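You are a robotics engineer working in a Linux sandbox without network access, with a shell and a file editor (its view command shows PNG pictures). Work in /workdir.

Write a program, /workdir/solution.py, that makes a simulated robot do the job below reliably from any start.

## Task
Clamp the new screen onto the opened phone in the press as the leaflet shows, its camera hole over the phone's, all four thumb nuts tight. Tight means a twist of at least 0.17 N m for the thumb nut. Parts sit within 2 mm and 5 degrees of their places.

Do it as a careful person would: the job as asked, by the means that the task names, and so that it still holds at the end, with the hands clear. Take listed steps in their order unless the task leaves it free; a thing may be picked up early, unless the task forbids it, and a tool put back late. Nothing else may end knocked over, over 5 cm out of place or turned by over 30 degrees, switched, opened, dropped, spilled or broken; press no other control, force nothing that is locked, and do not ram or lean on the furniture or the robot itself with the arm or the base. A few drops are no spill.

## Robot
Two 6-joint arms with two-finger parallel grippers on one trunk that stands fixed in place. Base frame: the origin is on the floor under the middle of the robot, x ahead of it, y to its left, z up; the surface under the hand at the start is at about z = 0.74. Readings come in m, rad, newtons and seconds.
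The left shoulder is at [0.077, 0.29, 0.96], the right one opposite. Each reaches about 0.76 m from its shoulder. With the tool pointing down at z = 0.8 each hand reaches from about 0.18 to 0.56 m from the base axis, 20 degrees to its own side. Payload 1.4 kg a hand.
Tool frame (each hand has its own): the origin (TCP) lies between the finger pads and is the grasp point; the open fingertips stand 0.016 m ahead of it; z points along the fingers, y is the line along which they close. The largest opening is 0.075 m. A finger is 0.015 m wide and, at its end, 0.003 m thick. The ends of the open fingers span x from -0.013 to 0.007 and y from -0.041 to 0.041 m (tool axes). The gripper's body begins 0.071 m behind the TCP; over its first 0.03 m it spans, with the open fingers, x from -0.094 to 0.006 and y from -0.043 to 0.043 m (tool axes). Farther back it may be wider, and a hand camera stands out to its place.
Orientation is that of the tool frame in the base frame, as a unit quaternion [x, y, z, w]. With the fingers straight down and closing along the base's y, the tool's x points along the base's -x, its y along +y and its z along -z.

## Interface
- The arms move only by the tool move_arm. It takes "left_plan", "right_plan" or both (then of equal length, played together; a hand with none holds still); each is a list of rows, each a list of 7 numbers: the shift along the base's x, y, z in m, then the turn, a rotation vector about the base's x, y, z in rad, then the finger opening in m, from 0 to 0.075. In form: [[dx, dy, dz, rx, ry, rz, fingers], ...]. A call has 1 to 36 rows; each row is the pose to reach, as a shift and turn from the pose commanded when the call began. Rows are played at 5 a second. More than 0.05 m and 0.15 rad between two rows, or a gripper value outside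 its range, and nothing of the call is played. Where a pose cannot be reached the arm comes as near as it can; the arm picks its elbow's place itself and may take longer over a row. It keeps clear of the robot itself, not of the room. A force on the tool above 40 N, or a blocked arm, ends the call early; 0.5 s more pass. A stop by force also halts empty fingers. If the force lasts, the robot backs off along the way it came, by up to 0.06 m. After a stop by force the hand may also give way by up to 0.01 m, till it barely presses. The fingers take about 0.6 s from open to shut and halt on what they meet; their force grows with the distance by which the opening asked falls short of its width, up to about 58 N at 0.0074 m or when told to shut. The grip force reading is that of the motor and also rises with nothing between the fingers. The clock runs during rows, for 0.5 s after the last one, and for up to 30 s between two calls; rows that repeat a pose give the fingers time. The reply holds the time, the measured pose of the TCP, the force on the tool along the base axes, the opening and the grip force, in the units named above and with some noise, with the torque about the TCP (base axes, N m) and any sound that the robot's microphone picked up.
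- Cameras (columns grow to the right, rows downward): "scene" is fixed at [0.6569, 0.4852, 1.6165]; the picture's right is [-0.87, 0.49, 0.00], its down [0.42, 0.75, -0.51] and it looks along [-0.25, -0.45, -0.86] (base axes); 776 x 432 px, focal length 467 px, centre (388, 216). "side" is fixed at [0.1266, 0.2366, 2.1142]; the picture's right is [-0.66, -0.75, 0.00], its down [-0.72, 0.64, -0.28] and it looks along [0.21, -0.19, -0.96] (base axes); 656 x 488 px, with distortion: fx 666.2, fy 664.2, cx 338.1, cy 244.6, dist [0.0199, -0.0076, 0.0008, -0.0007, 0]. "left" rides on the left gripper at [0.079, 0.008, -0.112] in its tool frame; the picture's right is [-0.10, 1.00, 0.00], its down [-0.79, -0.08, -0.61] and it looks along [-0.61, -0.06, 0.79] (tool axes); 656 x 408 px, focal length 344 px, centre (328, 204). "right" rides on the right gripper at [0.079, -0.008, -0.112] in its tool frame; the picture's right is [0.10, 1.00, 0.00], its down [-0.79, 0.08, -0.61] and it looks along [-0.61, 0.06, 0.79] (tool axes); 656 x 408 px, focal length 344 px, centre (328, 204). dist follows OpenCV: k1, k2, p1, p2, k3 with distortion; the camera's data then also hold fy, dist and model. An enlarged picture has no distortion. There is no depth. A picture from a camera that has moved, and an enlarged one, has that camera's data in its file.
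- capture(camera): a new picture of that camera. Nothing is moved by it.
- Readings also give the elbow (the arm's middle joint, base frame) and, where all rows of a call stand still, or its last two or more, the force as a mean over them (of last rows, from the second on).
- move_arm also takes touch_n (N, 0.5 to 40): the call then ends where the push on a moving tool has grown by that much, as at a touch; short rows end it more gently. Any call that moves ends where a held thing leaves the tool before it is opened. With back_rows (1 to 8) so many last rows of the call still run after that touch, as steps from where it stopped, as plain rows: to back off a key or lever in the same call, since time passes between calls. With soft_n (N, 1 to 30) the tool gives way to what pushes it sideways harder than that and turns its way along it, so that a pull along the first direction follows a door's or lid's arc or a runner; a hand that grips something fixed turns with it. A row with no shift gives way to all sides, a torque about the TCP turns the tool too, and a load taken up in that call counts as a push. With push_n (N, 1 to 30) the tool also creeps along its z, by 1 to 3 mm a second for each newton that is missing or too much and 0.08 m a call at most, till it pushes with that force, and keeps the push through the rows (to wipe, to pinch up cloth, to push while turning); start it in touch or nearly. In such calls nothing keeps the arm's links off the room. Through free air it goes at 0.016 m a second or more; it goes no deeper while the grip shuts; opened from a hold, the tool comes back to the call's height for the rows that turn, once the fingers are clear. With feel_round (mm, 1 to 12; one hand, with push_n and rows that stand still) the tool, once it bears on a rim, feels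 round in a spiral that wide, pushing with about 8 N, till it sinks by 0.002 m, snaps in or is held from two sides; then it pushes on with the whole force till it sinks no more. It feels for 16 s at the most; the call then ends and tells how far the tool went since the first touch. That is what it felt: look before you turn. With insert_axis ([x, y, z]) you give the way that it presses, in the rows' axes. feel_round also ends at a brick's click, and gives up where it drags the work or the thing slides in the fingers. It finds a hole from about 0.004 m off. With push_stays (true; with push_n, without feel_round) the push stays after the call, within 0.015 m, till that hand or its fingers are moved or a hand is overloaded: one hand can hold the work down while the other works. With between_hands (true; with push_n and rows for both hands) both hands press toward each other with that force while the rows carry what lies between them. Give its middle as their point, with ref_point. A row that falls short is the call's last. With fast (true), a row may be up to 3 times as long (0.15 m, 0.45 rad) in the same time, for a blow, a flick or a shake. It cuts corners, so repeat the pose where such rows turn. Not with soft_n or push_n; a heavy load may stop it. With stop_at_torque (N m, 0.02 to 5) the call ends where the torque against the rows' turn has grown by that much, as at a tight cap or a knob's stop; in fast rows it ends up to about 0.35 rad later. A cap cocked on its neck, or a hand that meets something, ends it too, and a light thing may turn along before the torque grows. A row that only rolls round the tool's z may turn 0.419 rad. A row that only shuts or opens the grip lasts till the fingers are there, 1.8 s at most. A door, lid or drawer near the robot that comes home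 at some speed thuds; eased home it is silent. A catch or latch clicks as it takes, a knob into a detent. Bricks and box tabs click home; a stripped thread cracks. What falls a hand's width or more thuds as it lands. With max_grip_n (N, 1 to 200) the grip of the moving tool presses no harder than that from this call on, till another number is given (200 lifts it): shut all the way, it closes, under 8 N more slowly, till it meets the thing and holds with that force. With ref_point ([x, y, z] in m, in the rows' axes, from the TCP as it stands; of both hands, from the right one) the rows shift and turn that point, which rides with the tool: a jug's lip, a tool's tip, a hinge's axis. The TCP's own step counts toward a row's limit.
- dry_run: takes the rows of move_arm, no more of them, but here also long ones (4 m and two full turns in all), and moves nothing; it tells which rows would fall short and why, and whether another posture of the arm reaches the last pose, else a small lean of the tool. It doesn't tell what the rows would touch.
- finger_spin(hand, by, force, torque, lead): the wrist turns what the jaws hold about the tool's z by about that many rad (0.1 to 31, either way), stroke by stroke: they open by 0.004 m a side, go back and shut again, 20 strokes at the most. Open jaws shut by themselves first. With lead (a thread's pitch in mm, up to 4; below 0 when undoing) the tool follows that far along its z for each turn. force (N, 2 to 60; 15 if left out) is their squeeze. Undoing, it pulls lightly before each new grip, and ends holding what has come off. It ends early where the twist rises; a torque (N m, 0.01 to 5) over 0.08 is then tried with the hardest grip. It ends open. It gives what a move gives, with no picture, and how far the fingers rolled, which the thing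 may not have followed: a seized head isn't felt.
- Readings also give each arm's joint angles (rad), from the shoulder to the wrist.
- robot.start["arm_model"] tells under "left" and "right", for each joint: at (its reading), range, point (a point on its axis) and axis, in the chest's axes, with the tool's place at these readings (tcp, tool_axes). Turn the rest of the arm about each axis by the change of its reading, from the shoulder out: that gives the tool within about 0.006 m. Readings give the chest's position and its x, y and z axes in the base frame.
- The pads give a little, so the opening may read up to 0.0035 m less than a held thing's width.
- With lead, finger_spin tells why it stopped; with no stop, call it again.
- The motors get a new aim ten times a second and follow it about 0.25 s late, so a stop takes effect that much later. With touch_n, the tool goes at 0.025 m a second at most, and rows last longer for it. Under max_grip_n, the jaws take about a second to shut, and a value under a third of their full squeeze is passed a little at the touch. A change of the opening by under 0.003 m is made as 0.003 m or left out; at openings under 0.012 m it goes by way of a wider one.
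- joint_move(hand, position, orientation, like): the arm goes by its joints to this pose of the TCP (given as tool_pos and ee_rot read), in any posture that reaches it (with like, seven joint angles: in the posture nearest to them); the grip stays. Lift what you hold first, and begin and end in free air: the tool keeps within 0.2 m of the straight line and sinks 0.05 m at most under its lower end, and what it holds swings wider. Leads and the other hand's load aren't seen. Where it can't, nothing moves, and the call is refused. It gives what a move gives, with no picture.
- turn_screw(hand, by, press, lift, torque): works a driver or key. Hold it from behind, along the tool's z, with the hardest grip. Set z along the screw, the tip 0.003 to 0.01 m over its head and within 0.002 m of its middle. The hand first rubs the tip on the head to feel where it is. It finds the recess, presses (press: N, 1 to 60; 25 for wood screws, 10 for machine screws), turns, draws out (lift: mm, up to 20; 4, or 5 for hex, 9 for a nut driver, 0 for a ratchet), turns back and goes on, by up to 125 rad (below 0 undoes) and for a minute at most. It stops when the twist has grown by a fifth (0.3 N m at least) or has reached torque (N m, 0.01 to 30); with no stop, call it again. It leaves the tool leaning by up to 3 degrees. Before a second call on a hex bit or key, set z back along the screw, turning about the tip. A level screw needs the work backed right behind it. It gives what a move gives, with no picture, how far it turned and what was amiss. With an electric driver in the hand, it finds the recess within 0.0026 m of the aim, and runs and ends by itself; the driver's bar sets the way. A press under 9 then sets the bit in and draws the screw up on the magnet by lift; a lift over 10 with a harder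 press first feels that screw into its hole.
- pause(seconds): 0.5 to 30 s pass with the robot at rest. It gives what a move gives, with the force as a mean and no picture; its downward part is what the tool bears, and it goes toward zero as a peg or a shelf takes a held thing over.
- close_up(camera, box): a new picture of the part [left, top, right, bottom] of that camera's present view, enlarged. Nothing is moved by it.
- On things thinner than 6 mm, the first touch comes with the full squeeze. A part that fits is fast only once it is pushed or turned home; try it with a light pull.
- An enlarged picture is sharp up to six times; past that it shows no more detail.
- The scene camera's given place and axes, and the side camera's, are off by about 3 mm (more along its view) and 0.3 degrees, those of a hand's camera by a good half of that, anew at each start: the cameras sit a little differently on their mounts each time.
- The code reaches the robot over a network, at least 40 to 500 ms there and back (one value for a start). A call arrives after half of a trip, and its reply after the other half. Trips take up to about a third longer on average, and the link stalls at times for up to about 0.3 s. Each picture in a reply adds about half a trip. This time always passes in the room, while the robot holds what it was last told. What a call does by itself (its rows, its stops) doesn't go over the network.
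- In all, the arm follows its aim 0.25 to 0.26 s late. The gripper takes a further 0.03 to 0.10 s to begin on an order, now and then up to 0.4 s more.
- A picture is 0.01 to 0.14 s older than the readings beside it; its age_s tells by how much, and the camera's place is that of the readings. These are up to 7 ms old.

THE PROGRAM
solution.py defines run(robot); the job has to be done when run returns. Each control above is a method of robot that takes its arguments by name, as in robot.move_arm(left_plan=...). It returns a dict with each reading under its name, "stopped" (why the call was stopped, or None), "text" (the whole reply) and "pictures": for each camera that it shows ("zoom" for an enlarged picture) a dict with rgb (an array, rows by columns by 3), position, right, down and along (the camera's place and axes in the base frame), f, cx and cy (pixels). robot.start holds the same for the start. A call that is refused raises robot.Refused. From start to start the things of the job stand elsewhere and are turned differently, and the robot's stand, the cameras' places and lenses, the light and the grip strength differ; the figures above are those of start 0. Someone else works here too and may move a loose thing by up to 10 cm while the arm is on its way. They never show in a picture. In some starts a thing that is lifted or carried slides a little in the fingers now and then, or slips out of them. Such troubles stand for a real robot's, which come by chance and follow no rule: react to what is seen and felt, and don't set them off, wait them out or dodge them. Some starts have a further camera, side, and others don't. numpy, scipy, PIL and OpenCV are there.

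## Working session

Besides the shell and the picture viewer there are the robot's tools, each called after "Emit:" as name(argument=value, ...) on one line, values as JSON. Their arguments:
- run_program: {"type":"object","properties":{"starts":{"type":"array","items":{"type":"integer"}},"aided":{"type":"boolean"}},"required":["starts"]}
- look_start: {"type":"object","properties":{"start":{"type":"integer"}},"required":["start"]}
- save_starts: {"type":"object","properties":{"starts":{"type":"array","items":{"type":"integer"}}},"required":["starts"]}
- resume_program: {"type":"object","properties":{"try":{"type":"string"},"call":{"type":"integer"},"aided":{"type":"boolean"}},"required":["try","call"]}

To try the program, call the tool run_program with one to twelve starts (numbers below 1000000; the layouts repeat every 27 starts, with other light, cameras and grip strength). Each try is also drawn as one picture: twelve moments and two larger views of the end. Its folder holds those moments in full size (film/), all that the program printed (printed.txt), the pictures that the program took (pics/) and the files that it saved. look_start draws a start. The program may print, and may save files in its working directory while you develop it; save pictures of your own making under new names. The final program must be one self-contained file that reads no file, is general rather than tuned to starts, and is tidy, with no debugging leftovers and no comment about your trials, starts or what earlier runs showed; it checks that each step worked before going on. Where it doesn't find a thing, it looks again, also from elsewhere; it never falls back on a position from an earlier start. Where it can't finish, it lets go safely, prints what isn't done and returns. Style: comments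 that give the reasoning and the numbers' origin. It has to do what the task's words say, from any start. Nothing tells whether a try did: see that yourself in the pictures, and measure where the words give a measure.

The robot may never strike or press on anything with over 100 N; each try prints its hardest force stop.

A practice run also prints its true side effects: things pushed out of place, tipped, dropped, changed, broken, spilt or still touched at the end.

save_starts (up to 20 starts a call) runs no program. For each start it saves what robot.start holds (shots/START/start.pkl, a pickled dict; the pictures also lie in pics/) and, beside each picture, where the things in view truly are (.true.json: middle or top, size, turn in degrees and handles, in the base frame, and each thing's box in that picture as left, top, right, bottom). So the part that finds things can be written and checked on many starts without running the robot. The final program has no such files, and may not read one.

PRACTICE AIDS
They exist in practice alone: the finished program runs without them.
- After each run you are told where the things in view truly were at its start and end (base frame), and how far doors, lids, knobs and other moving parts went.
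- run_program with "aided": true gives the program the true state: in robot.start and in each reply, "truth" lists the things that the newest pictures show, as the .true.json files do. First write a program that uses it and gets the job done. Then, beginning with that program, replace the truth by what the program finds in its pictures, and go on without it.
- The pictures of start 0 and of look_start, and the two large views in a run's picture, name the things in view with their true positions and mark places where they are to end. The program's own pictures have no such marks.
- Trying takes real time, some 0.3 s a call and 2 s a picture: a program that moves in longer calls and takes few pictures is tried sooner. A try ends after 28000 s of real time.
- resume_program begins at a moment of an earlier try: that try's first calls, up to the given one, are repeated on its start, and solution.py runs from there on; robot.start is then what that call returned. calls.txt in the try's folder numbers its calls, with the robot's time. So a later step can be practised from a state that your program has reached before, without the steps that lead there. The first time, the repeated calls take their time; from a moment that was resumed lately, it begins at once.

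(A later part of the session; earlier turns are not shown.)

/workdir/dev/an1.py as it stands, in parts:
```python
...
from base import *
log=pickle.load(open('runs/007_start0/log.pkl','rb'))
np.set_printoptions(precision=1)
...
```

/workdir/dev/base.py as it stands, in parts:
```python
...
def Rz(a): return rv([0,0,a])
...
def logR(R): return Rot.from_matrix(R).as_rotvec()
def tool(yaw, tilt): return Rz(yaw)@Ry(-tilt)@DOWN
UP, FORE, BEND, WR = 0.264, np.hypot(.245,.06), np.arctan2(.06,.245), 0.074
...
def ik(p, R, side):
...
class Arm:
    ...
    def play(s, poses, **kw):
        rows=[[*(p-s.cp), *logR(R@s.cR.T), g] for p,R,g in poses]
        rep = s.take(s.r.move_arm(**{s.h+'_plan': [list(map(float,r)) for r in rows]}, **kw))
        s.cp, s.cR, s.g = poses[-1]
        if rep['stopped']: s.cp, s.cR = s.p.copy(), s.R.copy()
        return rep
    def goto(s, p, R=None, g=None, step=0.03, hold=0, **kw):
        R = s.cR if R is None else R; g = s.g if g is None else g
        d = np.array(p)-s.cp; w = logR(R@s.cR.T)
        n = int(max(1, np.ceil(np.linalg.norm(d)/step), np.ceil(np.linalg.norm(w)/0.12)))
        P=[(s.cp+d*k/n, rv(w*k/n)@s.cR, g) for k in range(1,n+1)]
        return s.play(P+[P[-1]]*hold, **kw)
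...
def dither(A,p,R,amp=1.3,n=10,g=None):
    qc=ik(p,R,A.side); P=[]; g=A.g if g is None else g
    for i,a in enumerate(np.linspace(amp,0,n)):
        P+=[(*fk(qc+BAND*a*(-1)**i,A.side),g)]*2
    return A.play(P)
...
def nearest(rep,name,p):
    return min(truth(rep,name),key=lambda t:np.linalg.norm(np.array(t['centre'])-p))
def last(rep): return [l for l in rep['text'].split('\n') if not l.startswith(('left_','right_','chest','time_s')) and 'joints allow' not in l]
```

```bash
cd /workdir; R=$(ls -d runs/* | tail -1); head -16 $R/printed.txt; tail -4 $R/calls.txt
```

```text
at [0.464  0.1371 0.8127] 25.1 0.0398 [-1.1  1.  -0.7] [-0.01  0.04  0.03] [0.468, 0.14, 0.799] -94.0 0 [0.792, 0.807] []
turned [0.4676 0.1443 0.8126] -74.3 0.0234 [-0.4 -0.2  0.4] [-0.04  0.04  0.05] [0.468, 0.14, 0.799] 167.0 0 [0.791, 0.807] []
turned [0.4683 0.1433 0.8151] -74.4 0.023 [-0.6 -0.6 -0.6] [0.   0.03 0.03] [0.468, 0.14, 0.799] 66.0 0 [0.791, 0.806] []
turned [0.468  0.1433 0.815 ] -74.5 0.0229 [-0.2 -0.4 -0.7] [-0.05  0.04  0.05] [0.468, 0.14, 0.798] -30.0 0 [0.791, 0.806] []
turned [0.4677 0.1442 0.8133] -74.3 0.023 [ 0.  -0.5 -0.2] [-0.04  0.03  0.05] [0.468, 0.14, 0.798] -127.0 0 [0.791, 0.806] []
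turned [0.4682 0.1426 0.8145] -74.5 0.0232 [-1.3 -1.   0.2] [ 0.   -0.03  0.04] [0.468, 0.14, 0.798] 133.0 0 [0.79, 0.805] []
turned [0.4678 0.1437 0.8136] -74.4 0.0227 [-0.3 -0.2  0.6] [0.02 0.09 0.06] [0.468, 0.14, 0.798] 33.0 0 [0.79, 0.805] []
turned [0.468  0.1437 0.8134] -74.6 0.0229 [-1.1 -0.1  0.3] [-0.01  0.03  0.02] [0.468, 0.14, 0.797] -61.0 0 [0.79, 0.805] []
turned [0.4682 0.1426 0.813 ] -74.7 0.023 [-1.4 -1.   0.6] [-0.02 -0.04  0.03] [0.468, 0.14, 0.797] -158.0 0 [0.79, 0.805] []
turned [0.4676 0.1441 0.8129] -74.3 0.0232 [ 0.3  0.1 -0.6] [-0.02  0.03  0.05] [0.468, 0.14, 0.797] 102.0 0 [0.789, 0.804] []
turned [0.468  0.1431 0.8131] -74.6 0.0229 [ 0.1 -0.8 -0.5] [0.   0.03 0.06] [0.468, 0.14, 0.797] 2.0 0 [0.789, 0.804] []
turned [0.468  0.1433 0.8125] -74.5 0.0229 [-0.7 -0.8  0.5] [-0.01  0.04  0.02] [0.468, 0.14, 0.796] -94.0 0 [0.789, 0.804] []
turned [0.4681 0.1434 0.8121] -74.5 0.0232 [-1.1 -0.3  0.5] [-0.02  0.    0.05] [0.468, 0.14, 0.796] 167.0 0 [0.788, 0.804] []
turned [0.468  0.1438 0.8114] -74.5 0.023 [-0.6 -0.1 -0.4] [ 0.   -0.05  0.03] [0.468, 0.14, 0.796] 66.0 0 [0.788, 0.803] []
turned [0.4679 0.1438 0.812 ] -74.5 0.0229 [ 0.4 -0.5 -0.3] [-0.01  0.01  0.02] [0.468, 0.14, 0.795] -30.0 0 [0.788, 0.803] []
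turned [0.4681 0.1429 0.811 ] -74.7 0.023 [-0.4 -1.2  0.2] [ 0.01 -0.05  0.02] [0.468, 0.14, 0.795] -128.0 0 [0.788, 0.803] []
123 308.6 s close_up
124 312.6 s move_arm
125 317.5 s move_arm
126 317.7 s close_up
```

```bash
cd /workdir; cat dev/base.py > solution.py; cat >> solution.py <<'EOF'
def run(robot):
    L = Arm(robot,'left'); A=L; A.g=0.04
    def look(tag, zoom=False):
        r=robot.close_up(camera='left',box=[228,90,428,215])
        t=nearest(r,'nut',A.p); print(tag,A.p,round(np.degrees(logR(A.R@tool(0,tilt).T)[2]),1),A.w,A.rep['left_grip_force'],A.f,A.t,t['centre'],t['yaw'],t['tilt'],last(A.rep)); return t
    dither(A,A.cp,A.cR); A.cp,A.cR=A.p.copy(),A.R.copy()
    tilt=np.radians(30); n=np.array([0.468,0.14,0.795])
    def pose(yaw):
        R=tool(yaw,tilt); return n-0.004*R[:,2],R
    y0=np.radians(20)
    p,R=pose(y0); A.goto(p+[0,0,0.02],R); A.goto(p,R,step=0.01); dither(A,p,R); look('at')
    A.play([(p,R,0.0)]*2,max_grip_n=200); look('grip')
    for k in range(1,24):
        A.play([(*pose(y0-np.radians(3*k)),0.0)]*4); look('cmd %d'%(20-3*k))
        if A.rep['stopped']: break
EOF
```

```text
(no output)
```

Emit:
resume_program(try="010_start0", call=121, aided=true)

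```text
start 0: the program ran to its end; ended at 361 s after 53 calls; force stops 0; side effects: pr nut0 is still touched; picture: runs/011_start0/film.png
truly, at the start (base frame, m): red press pad middle [0.515, -0.192, 0.748], turned -95.0 degrees; gold opened phone middle [0.535, 0.25, 0.748], turned -84.0 degrees; white-rimmed screen middle [0.53, 0.26, 0.754], turned -175.0 degrees; clear press plate middle [0.525, -0.085, 0.762], turned -95.0 degrees; thumb nut middle [0.426, -0.033, 0.751], turned -95.0 degrees; thumb nut middle [0.421, -0.085, 0.751], turned -95.0 degrees; thumb nut middle [0.416, -0.137, 0.751], turned -95.0 degrees; thumb nut middle [0.411, -0.188, 0.751], turned -95.0 degrees; screen press bed middle [0.51, 0.09, 0.769], turned -90.0 degrees; blue parts tray middle [0.53, 0.296, 0.745], turned -84.0 degrees; blue parts tray middle [0.497, -0.118, 0.745], turned -95.0 degrees
truly, at the end (base frame, m): red press pad middle [0.515, -0.192, 0.748], turned -95.0 degrees; gold opened phone middle [0.535, 0.25, 0.748], turned -84.0 degrees; white-rimmed screen middle [0.53, 0.26, 0.754], turned -175.0 degrees; clear press plate middle [0.525, -0.085, 0.762], turned -95.0 degrees; thumb nut middle [0.468, 0.14, 0.793], turned -64.0 degrees; thumb nut middle [0.421, -0.085, 0.751], turned -95.0 degrees; thumb nut middle [0.416, -0.137, 0.751], turned -95.0 degrees; thumb nut middle [0.411, -0.188, 0.751], turned -95.0 degrees; screen press bed middle [0.51, 0.09, 0.769], turned -90.0 degrees; blue parts tray middle [0.53, 0.296, 0.745], turned -84.0 degrees; blue parts tray middle [0.497, -0.118, 0.745], turned -95.0 degrees; screen press leaflet middle [0.777, 0.136, 0.873], turned -94.0 degrees
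 2.4] [-0.22 -0.03  0.03] [0.468, 0.14, 0.794] -5.0 0 []
cmd 11 [0.4665 0.1397 0.8002] 11.8 0.0225 58.3 [-0.1 -0.5  2.4] [-0.04  0.05  0.01] [0.468, 0.14, 0.794] -8.0 0 []
cmd 8 [0.4666 0.1399 0.8001] 8.7 0.0225 58.1 [-1.2  0.3  2.6] [-0.22 -0.2  -0.03] [0.468, 0.14, 0.794] -11.0 0 []
cmd 5 [0.4667 0.14   0.8001] 5.9 0.0223 57.5 [-1.1  1.1  1.7] [-0.18 -0.19  0.01] [0.468, 0.14, 0.794] -13.0 0 []
cmd 2 [0.4667 0.1401 0.8001] 2.7 0.0223 58.2 [0.  1.  1.8] [-0.21 -0.14  0.  ] [0.468, 0.14, 0.793] -16.0 0 []
cmd -1 [0.4665 0.1397 0.8001] 0.1 0.0223 57.8 [-0.9  1.1  2.3] [-0.18 -0.17 -0.01] [0.468, 0.14, 0.793] -18.0 0 []
cmd -4 [0.4666 0.14   0.8001] -2.9 0.0223 58.3 [ 0.3 -0.2  1.7] [-0.03  0.05  0.04] [0.468, 0.14, 0.793] -21.0 0 []
cmd -7 [0.4667 0.1405 0.8001] -6.3 0.0223 57.9 [-0.8  1.3  2.2] [-0.2  -0.16  0.  ] [0.468, 0.14, 0.793] -24.0 0 []
cmd -10 [0.4666 0.1404 0.8   ] -8.8 0.0223 58.0 [0.3 0.3 1.4] [-0.17 -0.07  0.  ] [0.468, 0.14, 0.793] -27.0 0 []
cmd -13 [0.4667 0.1404 0.8   ] -12.2 0.0223 58.3 [-0.9  2.1  3.7] [-0.25 -0.1  -0.01] [0.468, 0.14, 0.793] -30.0 0 []
cmd -16 [0.4667 0.1404 0.8   ] -15.0 0.0223 58.2 [-1.5  1.6  3.1] [-0.15  0.01  0.02] [0.468, 0.14, 0.793] -33.0 0 []
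cmd -19 [0.4668 0.1406 0.8   ] -18.0 0.0223 57.9 [0.3 1.  1.9] [-0.1  -0.04  0.02] [0.468, 0.14, 0.793] -35.0 0 []
cmd -22 [0.4669 0.1407 0.8001] -21.1 0.0223 57.5 [ 0.7 -0.6  0.8] [-0.14 -0.01  0.01] [0.468, 0.14, 0.793] -39.0 0 []
cmd -25 [0.4669 0.1408 0.8001] -24.2 0.0223 58.2 [ 0.7 -0.4 -0.1] [-0.04  0.   -0.01] [0.468, 0.14, 0.793] -42.0 0 []
cmd -28 [0.4669 0.1408 0.8   ] -27.1 0.0223 57.7 [-0.1  0.1 -0.1] [-0.02  0.09  0.02] [0.468, 0.14, 0.793] -44.0 0 []
cmd -31 [0.467  0.141  0.8001] -30.2 0.0223 58.0 [ 2.2  0.4 -0.2] [0.02 0.04 0.04] [0.468, 0.14, 0.793] -47.0 0 []
cmd -34 [0.4672 0.1413 0.7999] -33.1 0.0223 57.9 [ 0.  -0.3  0.9] [-0.03  0.07  0.01] [0.468, 0.14, 0.793] -50.0 0 []
cmd -37 [0.4673 0.1414 0.7999] -36.1 0.0223 57.6 [ 0.1 -0.4  0.1] [ 0.05 -0.03  0.02] [0.468, 0.14, 0.793] -53.0 0 []
cmd -40 [0.4672 0.1413 0.7999] -39.0 0.0223 58.3 [ 0.6 -0.4 -0.6] [ 0.01 -0.03 -0.04] [0.468, 0.14, 0.793] -56.0 0 []
cmd -43 [0.4674 0.1415 0.8   ] -42.2 0.0223 57.6 [-0.6  0.3 -0.3] [-0.03  0.    0.02] [0.468, 0.14, 0.793] -59.0 0 []
cmd -46 [0.4676 0.1416 0.7999] -45.3 0.0223 58.0 [-0.6  0.4  1.1] [-0.08 -0.18  0.05] [0.468, 0.14, 0.793] -62.0 0 []
cmd -49 [0.4675 0.1414 0.8   ] -47.8 0.0223 58.3 [ 0.2  1.1 -0.1] [-0.05  0.06  0.01] [0.468, 0.14, 0.793] -64.0 0 []
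```

```bash
cd /workdir; R=$(ls -d runs/* | tail -1); head -12 $R/printed.txt
```

```text
at [0.4666 0.139  0.8003] 19.9 0.0398 0.0 [-1.1  0.9 -0.7] [-0.01  0.04  0.03] [0.468, 0.14, 0.794] 0.0 0 []
grip [0.4663 0.1393 0.8003] 20.0 0.0225 58.5 [-0.8 -0.2  0.4] [-0.01  0.    0.03] [0.468, 0.14, 0.794] 0.0 0 []
cmd 17 [0.4666 0.1397 0.8003] 17.7 0.0225 58.1 [ 0.7 -0.2  1.4] [-0.19  0.08 -0.02] [0.468, 0.14, 0.794] -2.0 0 []
cmd 14 [0.4665 0.1395 0.8003] 15.0 0.0225 58.2 [0.1 0.7 2.4] [-0.22 -0.03  0.03] [0.468, 0.14, 0.794] -5.0 0 []
cmd 11 [0.4665 0.1397 0.8002] 11.8 0.0225 58.3 [-0.1 -0.5  2.4] [-0.04  0.05  0.01] [0.468, 0.14, 0.794] -8.0 0 []
cmd 8 [0.4666 0.1399 0.8001] 8.7 0.0225 58.1 [-1.2  0.3  2.6] [-0.22 -0.2  -0.03] [0.468, 0.14, 0.794] -11.0 0 []
cmd 5 [0.4667 0.14   0.8001] 5.9 0.0223 57.5 [-1.1  1.1  1.7] [-0.18 -0.19  0.01] [0.468, 0.14, 0.794] -13.0 0 []
cmd 2 [0.4667 0.1401 0.8001] 2.7 0.0223 58.2 [0.  1.  1.8] [-0.21 -0.14  0.  ] [0.468, 0.14, 0.793] -16.0 0 []
cmd -1 [0.4665 0.1397 0.8001] 0.1 0.0223 57.8 [-0.9  1.1  2.3] [-0.18 -0.17 -0.01] [0.468, 0.14, 0.793] -18.0 0 []
cmd -4 [0.4666 0.14   0.8001] -2.9 0.0223 58.3 [ 0.3 -0.2  1.7] [-0.03  0.05  0.04] [0.468, 0.14, 0.793] -21.0 0 []
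cmd -7 [0.4667 0.1405 0.8001] -6.3 0.0223 57.9 [-0.8  1.3  2.2] [-0.2  -0.16  0.  ] [0.468, 0.14, 0.793] -24.0 0 []
cmd -10 [0.4666 0.1404 0.8   ] -8.8 0.0223 58.0 [0.3 0.3 1.4] [-0.17 -0.07  0.  ] [0.468, 0.14, 0.793] -27.0 0 []
```

```bash
cd /workdir; tail -1 runs/011_start0/calls.txt; cat dev/base.py > solution.py; cat >> solution.py <<'EOF'
def run(robot):
    L = Arm(robot,'left'); A=L; A.g=0.04
    def look(tag, zoom=False):
        r=robot.close_up(camera='left',box=[228,90,428,215])
        t=nearest(r,'nut',A.p); print(tag,A.p,round(np.degrees(logR(A.R@tool(0,tilt).T)[2]),1),A.w,A.f,A.t,t['centre'][2],t['yaw'],t['tilt'],last(A.rep)); return t
    A.goto(A.cp,g=0.04)
    dither(A,A.cp,A.cR); A.cp,A.cR=A.p.copy(),A.R.copy()
    tilt=np.radians(30); n=np.array([0.468,0.14,0.795])
    def pose(yaw):
        R=tool(yaw,tilt); return n-0.004*R[:,2],R
    y0=np.radians(0)
    p,R=pose(y0); A.goto(p,R,step=0.01); dither(A,p,R); look('at')
    A.play([(p,R,0.0)]*2,max_grip_n=200); look('grip')
    for k in range(3,22):
        A.play([(*pose(y0-np.radians(3*k-2)),0.0)]+[(*pose(y0-np.radians(3*k)),0.0)]*4 if k>3 else [(*pose(-np.radians(5)),0.0),(*pose(-np.radians(9)),0.0)]); look('cmd %d'%(-3*k))
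        if A.rep['stopped']: break
EOF
```

```text
174 360.5 s close_up
```

Emit:
resume_program(try="011_start0", call=174, aided=true)

```text
start 0: the program ran to its end; ended at 415 s after 45 calls; force stops 0; side effects: pr nut0 is still touched; picture: runs/012_start0/film.png
truly, at the start (base frame, m): red press pad middle [0.515, -0.192, 0.748], turned -95.0 degrees; gold opened phone middle [0.535, 0.25, 0.748], turned -84.0 degrees; white-rimmed screen middle [0.53, 0.26, 0.754], turned -175.0 degrees; clear press plate middle [0.525, -0.085, 0.762], turned -95.0 degrees; thumb nut middle [0.426, -0.033, 0.751], turned -95.0 degrees; thumb nut middle [0.421, -0.085, 0.751], turned -95.0 degrees; thumb nut middle [0.416, -0.137, 0.751], turned -95.0 degrees; thumb nut middle [0.411, -0.188, 0.751], turned -95.0 degrees; screen press bed middle [0.51, 0.09, 0.769], turned -90.0 degrees; blue parts tray middle [0.53, 0.296, 0.745], turned -84.0 degrees; blue parts tray middle [0.497, -0.118, 0.745], turned -95.0 degrees
truly, at the end (base frame, m): red press pad middle [0.515, -0.192, 0.748], turned -95.0 degrees; gold opened phone middle [0.535, 0.25, 0.748], turned -84.0 degrees; white-rimmed screen middle [0.53, 0.26, 0.754], turned -175.0 degrees; clear press plate middle [0.525, -0.085, 0.762], turned -95.0 degrees; thumb nut middle [0.468, 0.14, 0.793], turned -94.0 degrees; thumb nut middle [0.421, -0.085, 0.751], turned -95.0 degrees; thumb nut middle [0.416, -0.137, 0.751], turned -95.0 degrees; thumb nut middle [0.411, -0.188, 0.751], turned -95.0 degrees; screen press bed middle [0.51, 0.09, 0.769], turned -90.0 degrees; blue parts tray middle [0.53, 0.296, 0.745], turned -84.0 degrees; blue parts tray middle [0.497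, -0.118, 0.745], turned -95.0 degrees; screen press leaflet middle [0.777, 0.136, 0.873], turned -94.0 degrees
at [0.466  0.1394 0.7983] -0.2 0.0403 [0.2 0.5 0. ] [-0.01 -0.02  0.  ] 0.793 -64.0 0 []
grip [0.466  0.1393 0.7983] -0.2 0.0227 [0.1 0.3 0.6] [0.05 0.   0.  ] 0.793 -65.0 0 []
cmd -9 [0.4665 0.1398 0.7985] -7.8 0.0227 [ 0.6 -0.1  0.6] [-0.21 -0.12  0.1 ] 0.793 -72.0 0 []
cmd -12 [0.4665 0.1399 0.7984] -10.8 0.0227 [0. 0. 1.] [-0.07 -0.03  0.15] 0.793 -75.0 0 []
cmd -15 [0.4665 0.1399 0.7984] -13.4 0.0227 [0.4 0.6 1.5] [-0.26 -0.08  0.17] 0.793 -78.0 0 []
cmd -18 [0.4666 0.1402 0.7984] -16.5 0.0227 [ 0.6 -0.8  1.8] [-0.03  0.08  0.17] 0.793 -81.0 0 []
cmd -21 [0.4666 0.1402 0.7984] -19.2 0.0227 [0.5 0.1 1.6] [-0.09 -0.06  0.16] 0.793 -84.0 0 []
cmd -24 [0.4668 0.1405 0.7983] -22.2 0.0227 [-0.7 -0.9  1.1] [-0.07 -0.07  0.19] 0.793 -87.0 0 []
cmd -27 [0.4669 0.1407 0.7982] -24.9 0.0227 [ 0.6 -0.3 -0.2] [-0.03 -0.07  0.23] 0.793 -89.0 0 []
cmd -30 [0.467  0.1409 0.7983] -28.1 0.0227 [ 0.8 -0.5  0.2] [-0.02  0.07  0.24] 0.793 -93.0 0 []
cmd -33 [0.4668 0.1412 0.7984] -30.3 0.0227 [ 0.7 -0.9 -0.4] [ 0.13 -0.02  0.38] 0.793 -94.0 0 []
cmd -36 [0.4665 0.1414 0.7984] -32.9 0.0229 [ 0.3 -0.4 -0.9] [-0.07  0.01  0.42] 0.793 -94.0 0 []
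cmd -39 [0.4658 0.141  0.7984] -36.3 0.0229 [ 0.1 -0.2  0.1] [-0.1  -0.09  0.33] 0.793 -94.0 0 []
cmd -42 [0.4657 0.1424 0.7986] -39.6 0.0227 [-0.1  0.5  0.4] [-0.13  0.08  0.27] 0.793 -94.0 0 []
cmd -45 [0.4654 0.1426 0.7986] -42.7 0.0227 [0.  0.6 0.2] [-0.12  0.07  0.31] 0.793 -94.0 0 []
cmd -48 [0.4656 0.1427 0.7986] -46.1 0.0225 [-1.6  0.8  0.1] [-0.08  0.04  0.19] 0.793 -94.0 0 []
cmd -51 [0.4654 0.143  0.7984] -48.9 0.0223 [-0.3  0.7 -0.2] [-0.04  0.04  0.26] 0.793 -94.0 0 []
cmd -54 [0.4652 0.1431 0.7985] -51.1 0.0223 [-0.7  0.1  0.3] [-0.06  0.08  0.33] 0.793 -94.0 0 []
cmd -57 [0.4655 0.1438 0.7988] -53.7 0.0223 [-0.2 -0.8 -0.1] [-0.03  0.29  0.38] 0.793 -94.0 0 []
cmd -60 [0.4655 0.1442 0.7989] -56.5 0.0227 [-0.9 -0.3  1. ] [0.02 0.09 0.51] 0.793 -94.0 0 []
cmd -63 [0.4658 0.1446 0.7988] -59.6 0.0227 [-0.2  0.1  0.3] [-0.06  0.2   0.49] 0.793 -94.0 0 []
```

```bash
cd /workdir; R=$(ls -d runs/* | tail -1); head -5 $R/printed.txt
```

```text
at [0.466  0.1394 0.7983] -0.2 0.0403 [0.2 0.5 0. ] [-0.01 -0.02  0.  ] 0.793 -64.0 0 []
grip [0.466  0.1393 0.7983] -0.2 0.0227 [0.1 0.3 0.6] [0.05 0.   0.  ] 0.793 -65.0 0 []
cmd -9 [0.4665 0.1398 0.7985] -7.8 0.0227 [ 0.6 -0.1  0.6] [-0.21 -0.12  0.1 ] 0.793 -72.0 0 []
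cmd -12 [0.4665 0.1399 0.7984] -10.8 0.0227 [0. 0. 1.] [-0.07 -0.03  0.15] 0.793 -75.0 0 []
cmd -15 [0.4665 0.1399 0.7984] -13.4 0.0227 [0.4 0.6 1.5] [-0.26 -0.08  0.17] 0.793 -78.0 0 []
```

```bash
cd /workdir; cat dev/base.py > solution.py; cat >> solution.py <<'EOF'
def proj(c,p):
    d=p-c['position']; return np.array([c['cx']+c['f']*(d@c['right'])/(d@c['along']), c['cy']+c['f']*(d@c['down'])/(d@c['along'])])
def run(robot):
    L = Arm(robot,'left'); A=L; c=robot.start['pictures']['side']; log=[]
    p=np.array([0.55,0.25,1.08]); v=p-c['position']; v/=np.linalg.norm(v)
    z=np.array([1.,0,0]); z-=v*(z@v); z/=np.linalg.norm(z)
    A.goto([0.45,0.25,1.05],tool(0,np.radians(60)))
    for R in (np.array([v,np.cross(z,v),z]).T, np.array([np.cross(v,z),v,z]).T):
        A.goto(p,R,g=0.06); dither(A,p,R); print(A.p,logR(A.R@R.T),last(A.rep))
        for q,h in ((p-0.035*z,42),(p-0.09*z,95)):
            u=proj(c,q); r=robot.close_up(camera='side',box=[int(u[0]-h*1.34),int(u[1]-h),int(u[0]+h*1.34),int(u[1]+h)])
            log.append((A.p,A.R,r['pictures']['zoom']))
    pickle.dump(log,open('log.pkl','wb'))
EOF
```

```text
(no output)
```

Emit:
run_program(starts=[0], aided=true)

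```text
start 0: the program ran to its end; ended at 19 s after 9 calls; force stops 0; side effects: none; picture: runs/013_start0/film.png
truly, at the start (base frame, m): red press pad middle [0.515, -0.192, 0.748], turned -95.0 degrees; gold opened phone middle [0.535, 0.25, 0.748], turned -84.0 degrees; white-rimmed screen middle [0.53, 0.26, 0.754], turned -175.0 degrees; clear press plate middle [0.525, -0.085, 0.762], turned -95.0 degrees; thumb nut middle [0.426, -0.033, 0.751], turned -95.0 degrees; thumb nut middle [0.421, -0.085, 0.751], turned -95.0 degrees; thumb nut middle [0.416, -0.137, 0.751], turned -95.0 degrees; thumb nut middle [0.411, -0.188, 0.751], turned -95.0 degrees; screen press bed middle [0.51, 0.09, 0.769], turned -90.0 degrees; blue parts tray middle [0.53, 0.296, 0.745], turned -84.0 degrees; blue parts tray middle [0.497, -0.118, 0.745], turned -95.0 degrees
truly, at the end (base frame, m): red press pad middle [0.515, -0.192, 0.748], turned -95.0 degrees; gold opened phone middle [0.535, 0.25, 0.748], turned -84.0 degrees; white-rimmed screen middle [0.53, 0.26, 0.754], turned -175.0 degrees; clear press plate middle [0.525, -0.085, 0.762], turned -95.0 degrees; thumb nut middle [0.426, -0.033, 0.751], turned -95.0 degrees; thumb nut middle [0.421, -0.085, 0.751], turned -95.0 degrees; thumb nut middle [0.416, -0.137, 0.751], turned -95.0 degrees; thumb nut middle [0.411, -0.188, 0.751], turned -95.0 degrees; blue parts tray middle [0.53, 0.296, 0.745], turned -84.0 degrees; screen press leaflet middle [0.777, 0.136, 0.873], turned -94.0 degrees; screen press bed middle [0.51, 0.09, 0.769], turned -90.0 degrees
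[0.5492 0.2505 1.0794] [-0.0013  0.0015 -0.0006] []
[0.5505 0.2505 1.0812] [0.3635 0.0126 0.1469] []
```

```bash
cd /workdir; cat > dev/an2.py <<'EOF'
import sys,glob; sys.path.insert(0,'dev')
from base import *
log=pickle.load(open(sorted(glob.glob('runs/*'))[-1]+'/log.pkl','rb'))
out=[]
for i,(p,R,c) in enumerate(log):
    s=6 if i%2==0 else 2.6
    a=R[:,1] if i<2 else R[:,0]
    U,V=np.meshgrid(np.arange(760),np.arange(700))
    hh=(U-380)/s/1000+(0 if i<2 else -0.03); zz=(V-700)/s/1000+0.025
    P=p+hh[...,None]*a+zz[...,None]*R[:,2]+(0 if i<2 else -0.03*R[:,1])
    d=P-c['position']; u=c['cx']-.5+c['f']*(d@c['right'])/(d@c['along']); v=c['cy']-.5+c['f']*(d@c['down'])/(d@c['along'])
    im=cv2.remap(c['rgb'][:,:,::-1].copy(),u.astype('f4'),v.astype('f4'),cv2.INTER_CUBIC)
    im=(255*(im/255.)**0.6).astype('u1')
    st=10 if i%2==0 else 20
    for k in range(-260,140,st):
        x=int(380+(k+(0 if i<2 else 30))*s); y=int(700+(k-25)*s)
        cv2.line(im,(x,690),(x,700),(0,255,255)); cv2.putText(im,str(k),(x-10,686),0,0.33,(0,255,255)); cv2.putText(im,str(k),(12,y+3),0,0.35,(0,255,255))
        for k2 in range(-260,140,st): cv2.circle(im,(x,int(700+(k2-25)*s)),1,(0,0,255),-1)
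    out.append(im)
cv2.imwrite('dev/m.png',np.vstack([np.hstack(out[:2]),np.hstack(out[2:])]))
EOF
python3 dev/an2.py
```

```text
(no output)
```

View /workdir/dev/m.png

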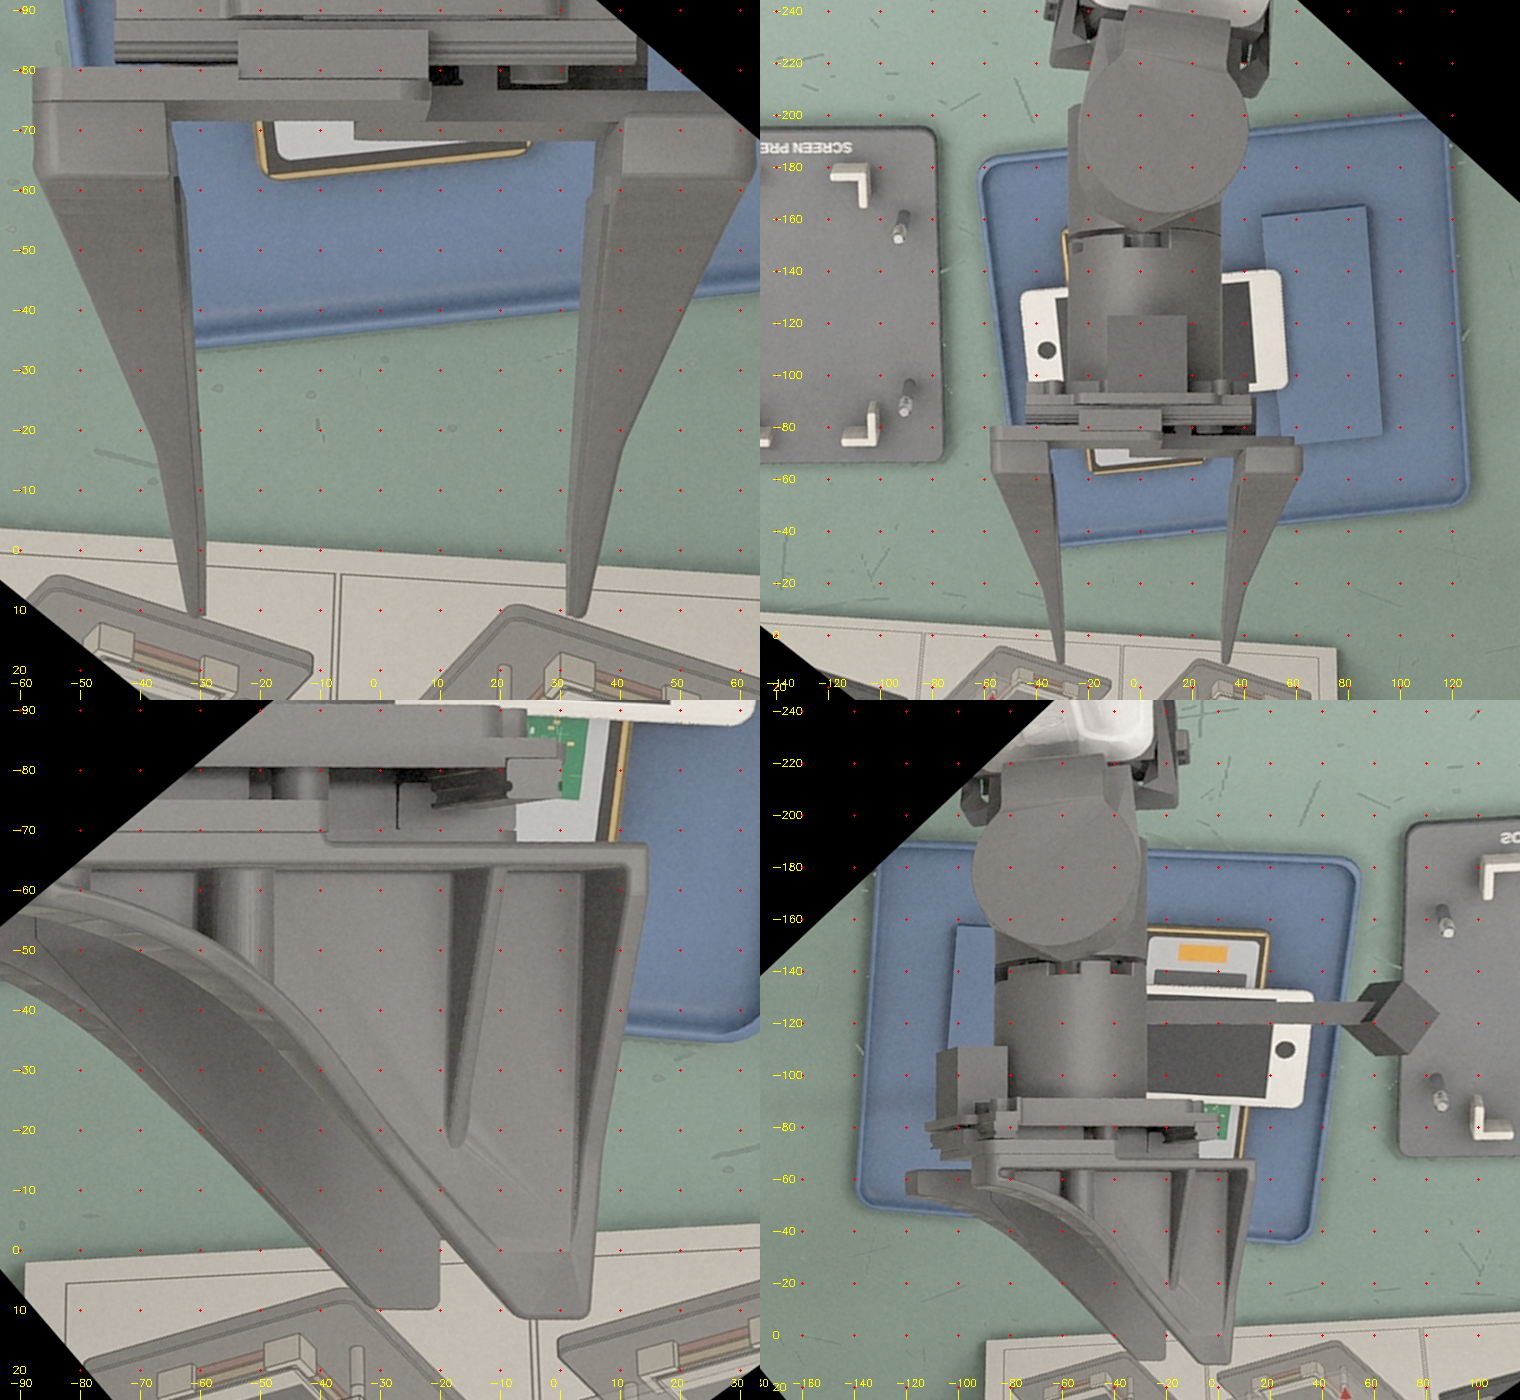

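```bash
cd /workdir; cat > dev/an3.py <<'EOF'
import sys,glob,json; sys.path.insert(0,'dev')
from base import *
S=[pickle.load(open(f'shots/{s}/start.pkl','rb')) for s in list(range(20))+list(range(27,47))]
def onz(c,u,v,z):
    d=c['along']+c['right']*(u-c['cx'])/c['f']+c['down']*(v-c['cy'])/c['f']; o=c['position']; return o+d*(z-o[2])/d[2]
c=S[0]['pictures']['scene']
print([onz(c,*u,0.74) for u in [(365,16),(85,113),(250,52),(660,430)]])
for h in ('left','right'):
    X=[]
    for d in S:
        c=d['pictures'][h]; R=Rot.from_quat(d[h+'_ee_rot']).as_matrix()
        X.append([*(R.T@(c['position']-d[h+'_tool_pos'])*1000),*np.degrees(logR(R.T@np.array([c['right'],c['down'],c['along']]).T)),c['f']])
    print(h,np.mean(X,0),np.std(X,0))
print([('side' in d['pictures']) for d in S].count(True), [tuple(d['pictures']['scene']['position'].round(2)) for d in S[20:24]], set('dist' in d['pictures'][c] for d in S for c in ('scene','left','right')))
G=np.array([(x,y,0.75) for x in np.arange(.36,.68,.02) for y in np.arange(-.44,.42,.02)])
for az in (0,30,45,60):
  for rad,z in ((0.15,0.9),(0.2,0.9)):
    B=[]
    for side in (1,-1):
        a=np.radians(az)*side; p=np.array([.06+rad*np.cos(a),.3*side+rad*np.sin(a),z]); R=tool(a,0); q=ik(p,R,side)
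        sh=np.array([.06,.3*side,.96]); el=sh+Rz(a)@[.02+UP*np.sin(q[1]),0,UP*np.cos(q[1])]; wr=p+R@[-.044,0,-.24]
        B+=[(sh+(el-sh)*t,.045) for t in np.linspace(0,1,6)]+[(el+(wr-el)*t,.05) for t in np.linspace(0,1,6)]+[(p+R@[-.05,0,-t],.06) for t in (.05,.1,.17)]
    occ=[]
    for d in S[:20]:
        o=d['pictures']['scene']['position']; D=G-o; D/=np.linalg.norm(D,axis=1)[:,None]
        m=np.zeros(len(G),bool)
        for b,r in B: m|=np.linalg.norm(np.cross(D,b-o),axis=1)<r
        occ.append(int(100*m.mean()))
    print(az,rad,q,occ)
EOF
python3 dev/an3.py
```

```text
[array([ 0.1311, -0.6015,  0.74  ]), array([ 0.9231, -0.605 ,  0.74  ]), array([ 0.4808, -0.6178,  0.74  ]), array([0.2026, 0.6281, 0.74  ])]
left [  79.0638    7.6744 -111.8116  -28.4449  -31.3575   91.7362  343.8   ] [0.9516 0.8065 0.1726 0.0639 0.0692 0.0688 0.    ]
right [  79.002    -7.8498 -113.9623  -30.5734  -27.7017   81.0954  343.8   ] [0.6602 0.7195 0.3116 0.0693 0.0575 0.052  0.    ]
40 [(np.float64(0.49), np.float64(-0.7), np.float64(1.58)), (np.float64(0.76), np.float64(0.45), np.float64(1.54)), (np.float64(0.7), np.float64(-0.68), np.float64(1.92)), (np.float64(0.49), np.float64(-0.56), np.float64(1.6))] {False}
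0 0.15 [ 0.     -0.2558  2.3691  1.0283  0.      0.    ] [0, 0, 0, 9, 0, 0, 0, 0, 4, 0, 0, 0, 1, 0, 0, 0, 0, 4, 0, 0]
0 0.2 [ 0.     -0.0534  2.201   0.994   0.      0.    ] [0, 0, 0, 28, 5, 0, 9, 3, 12, 8, 0, 18, 21, 2, 3, 0, 0, 12, 1, 0]
30 0.15 [-0.5236 -0.2558  2.3691  1.0283  0.      0.    ] [0, 0, 0, 2, 0, 0, 0, 0, 0, 0, 0, 0, 0, 0, 0, 0, 0, 0, 0, 0]
30 0.2 [-0.5236 -0.0534  2.201   0.994   0.      0.    ] [0, 0, 0, 28, 0, 0, 0, 0, 6, 1, 0, 5, 5, 0, 0, 0, 0, 5, 0, 0]
45 0.15 [-0.7854 -0.2558  2.3691  1.0283  0.     -0.    ] [0, 0, 0, 0, 0, 0, 0, 0, 0, 0, 0, 0, 0, 0, 0, 0, 0, 0, 0, 0]
45 0.2 [-0.7854 -0.0534  2.201   0.994   0.      0.    ] [0, 0, 0, 8, 0, 0, 0, 0, 0, 0, 0, 0, 0, 0, 0, 0, 0, 0, 0, 0]
60 0.15 [-1.0472 -0.2558  2.3691  1.0283  0.      0.    ] [0, 0, 0, 0, 0, 0, 0, 0, 0, 0, 0, 0, 0, 0, 0, 0, 0, 0, 0, 0]
60 0.2 [-1.0472 -0.0534  2.201   0.994   0.     -0.    ] [0, 0, 0, 0, 0, 0, 0, 0, 0, 0, 0, 0, 0, 0, 0, 0, 0, 0, 0, 0]
```

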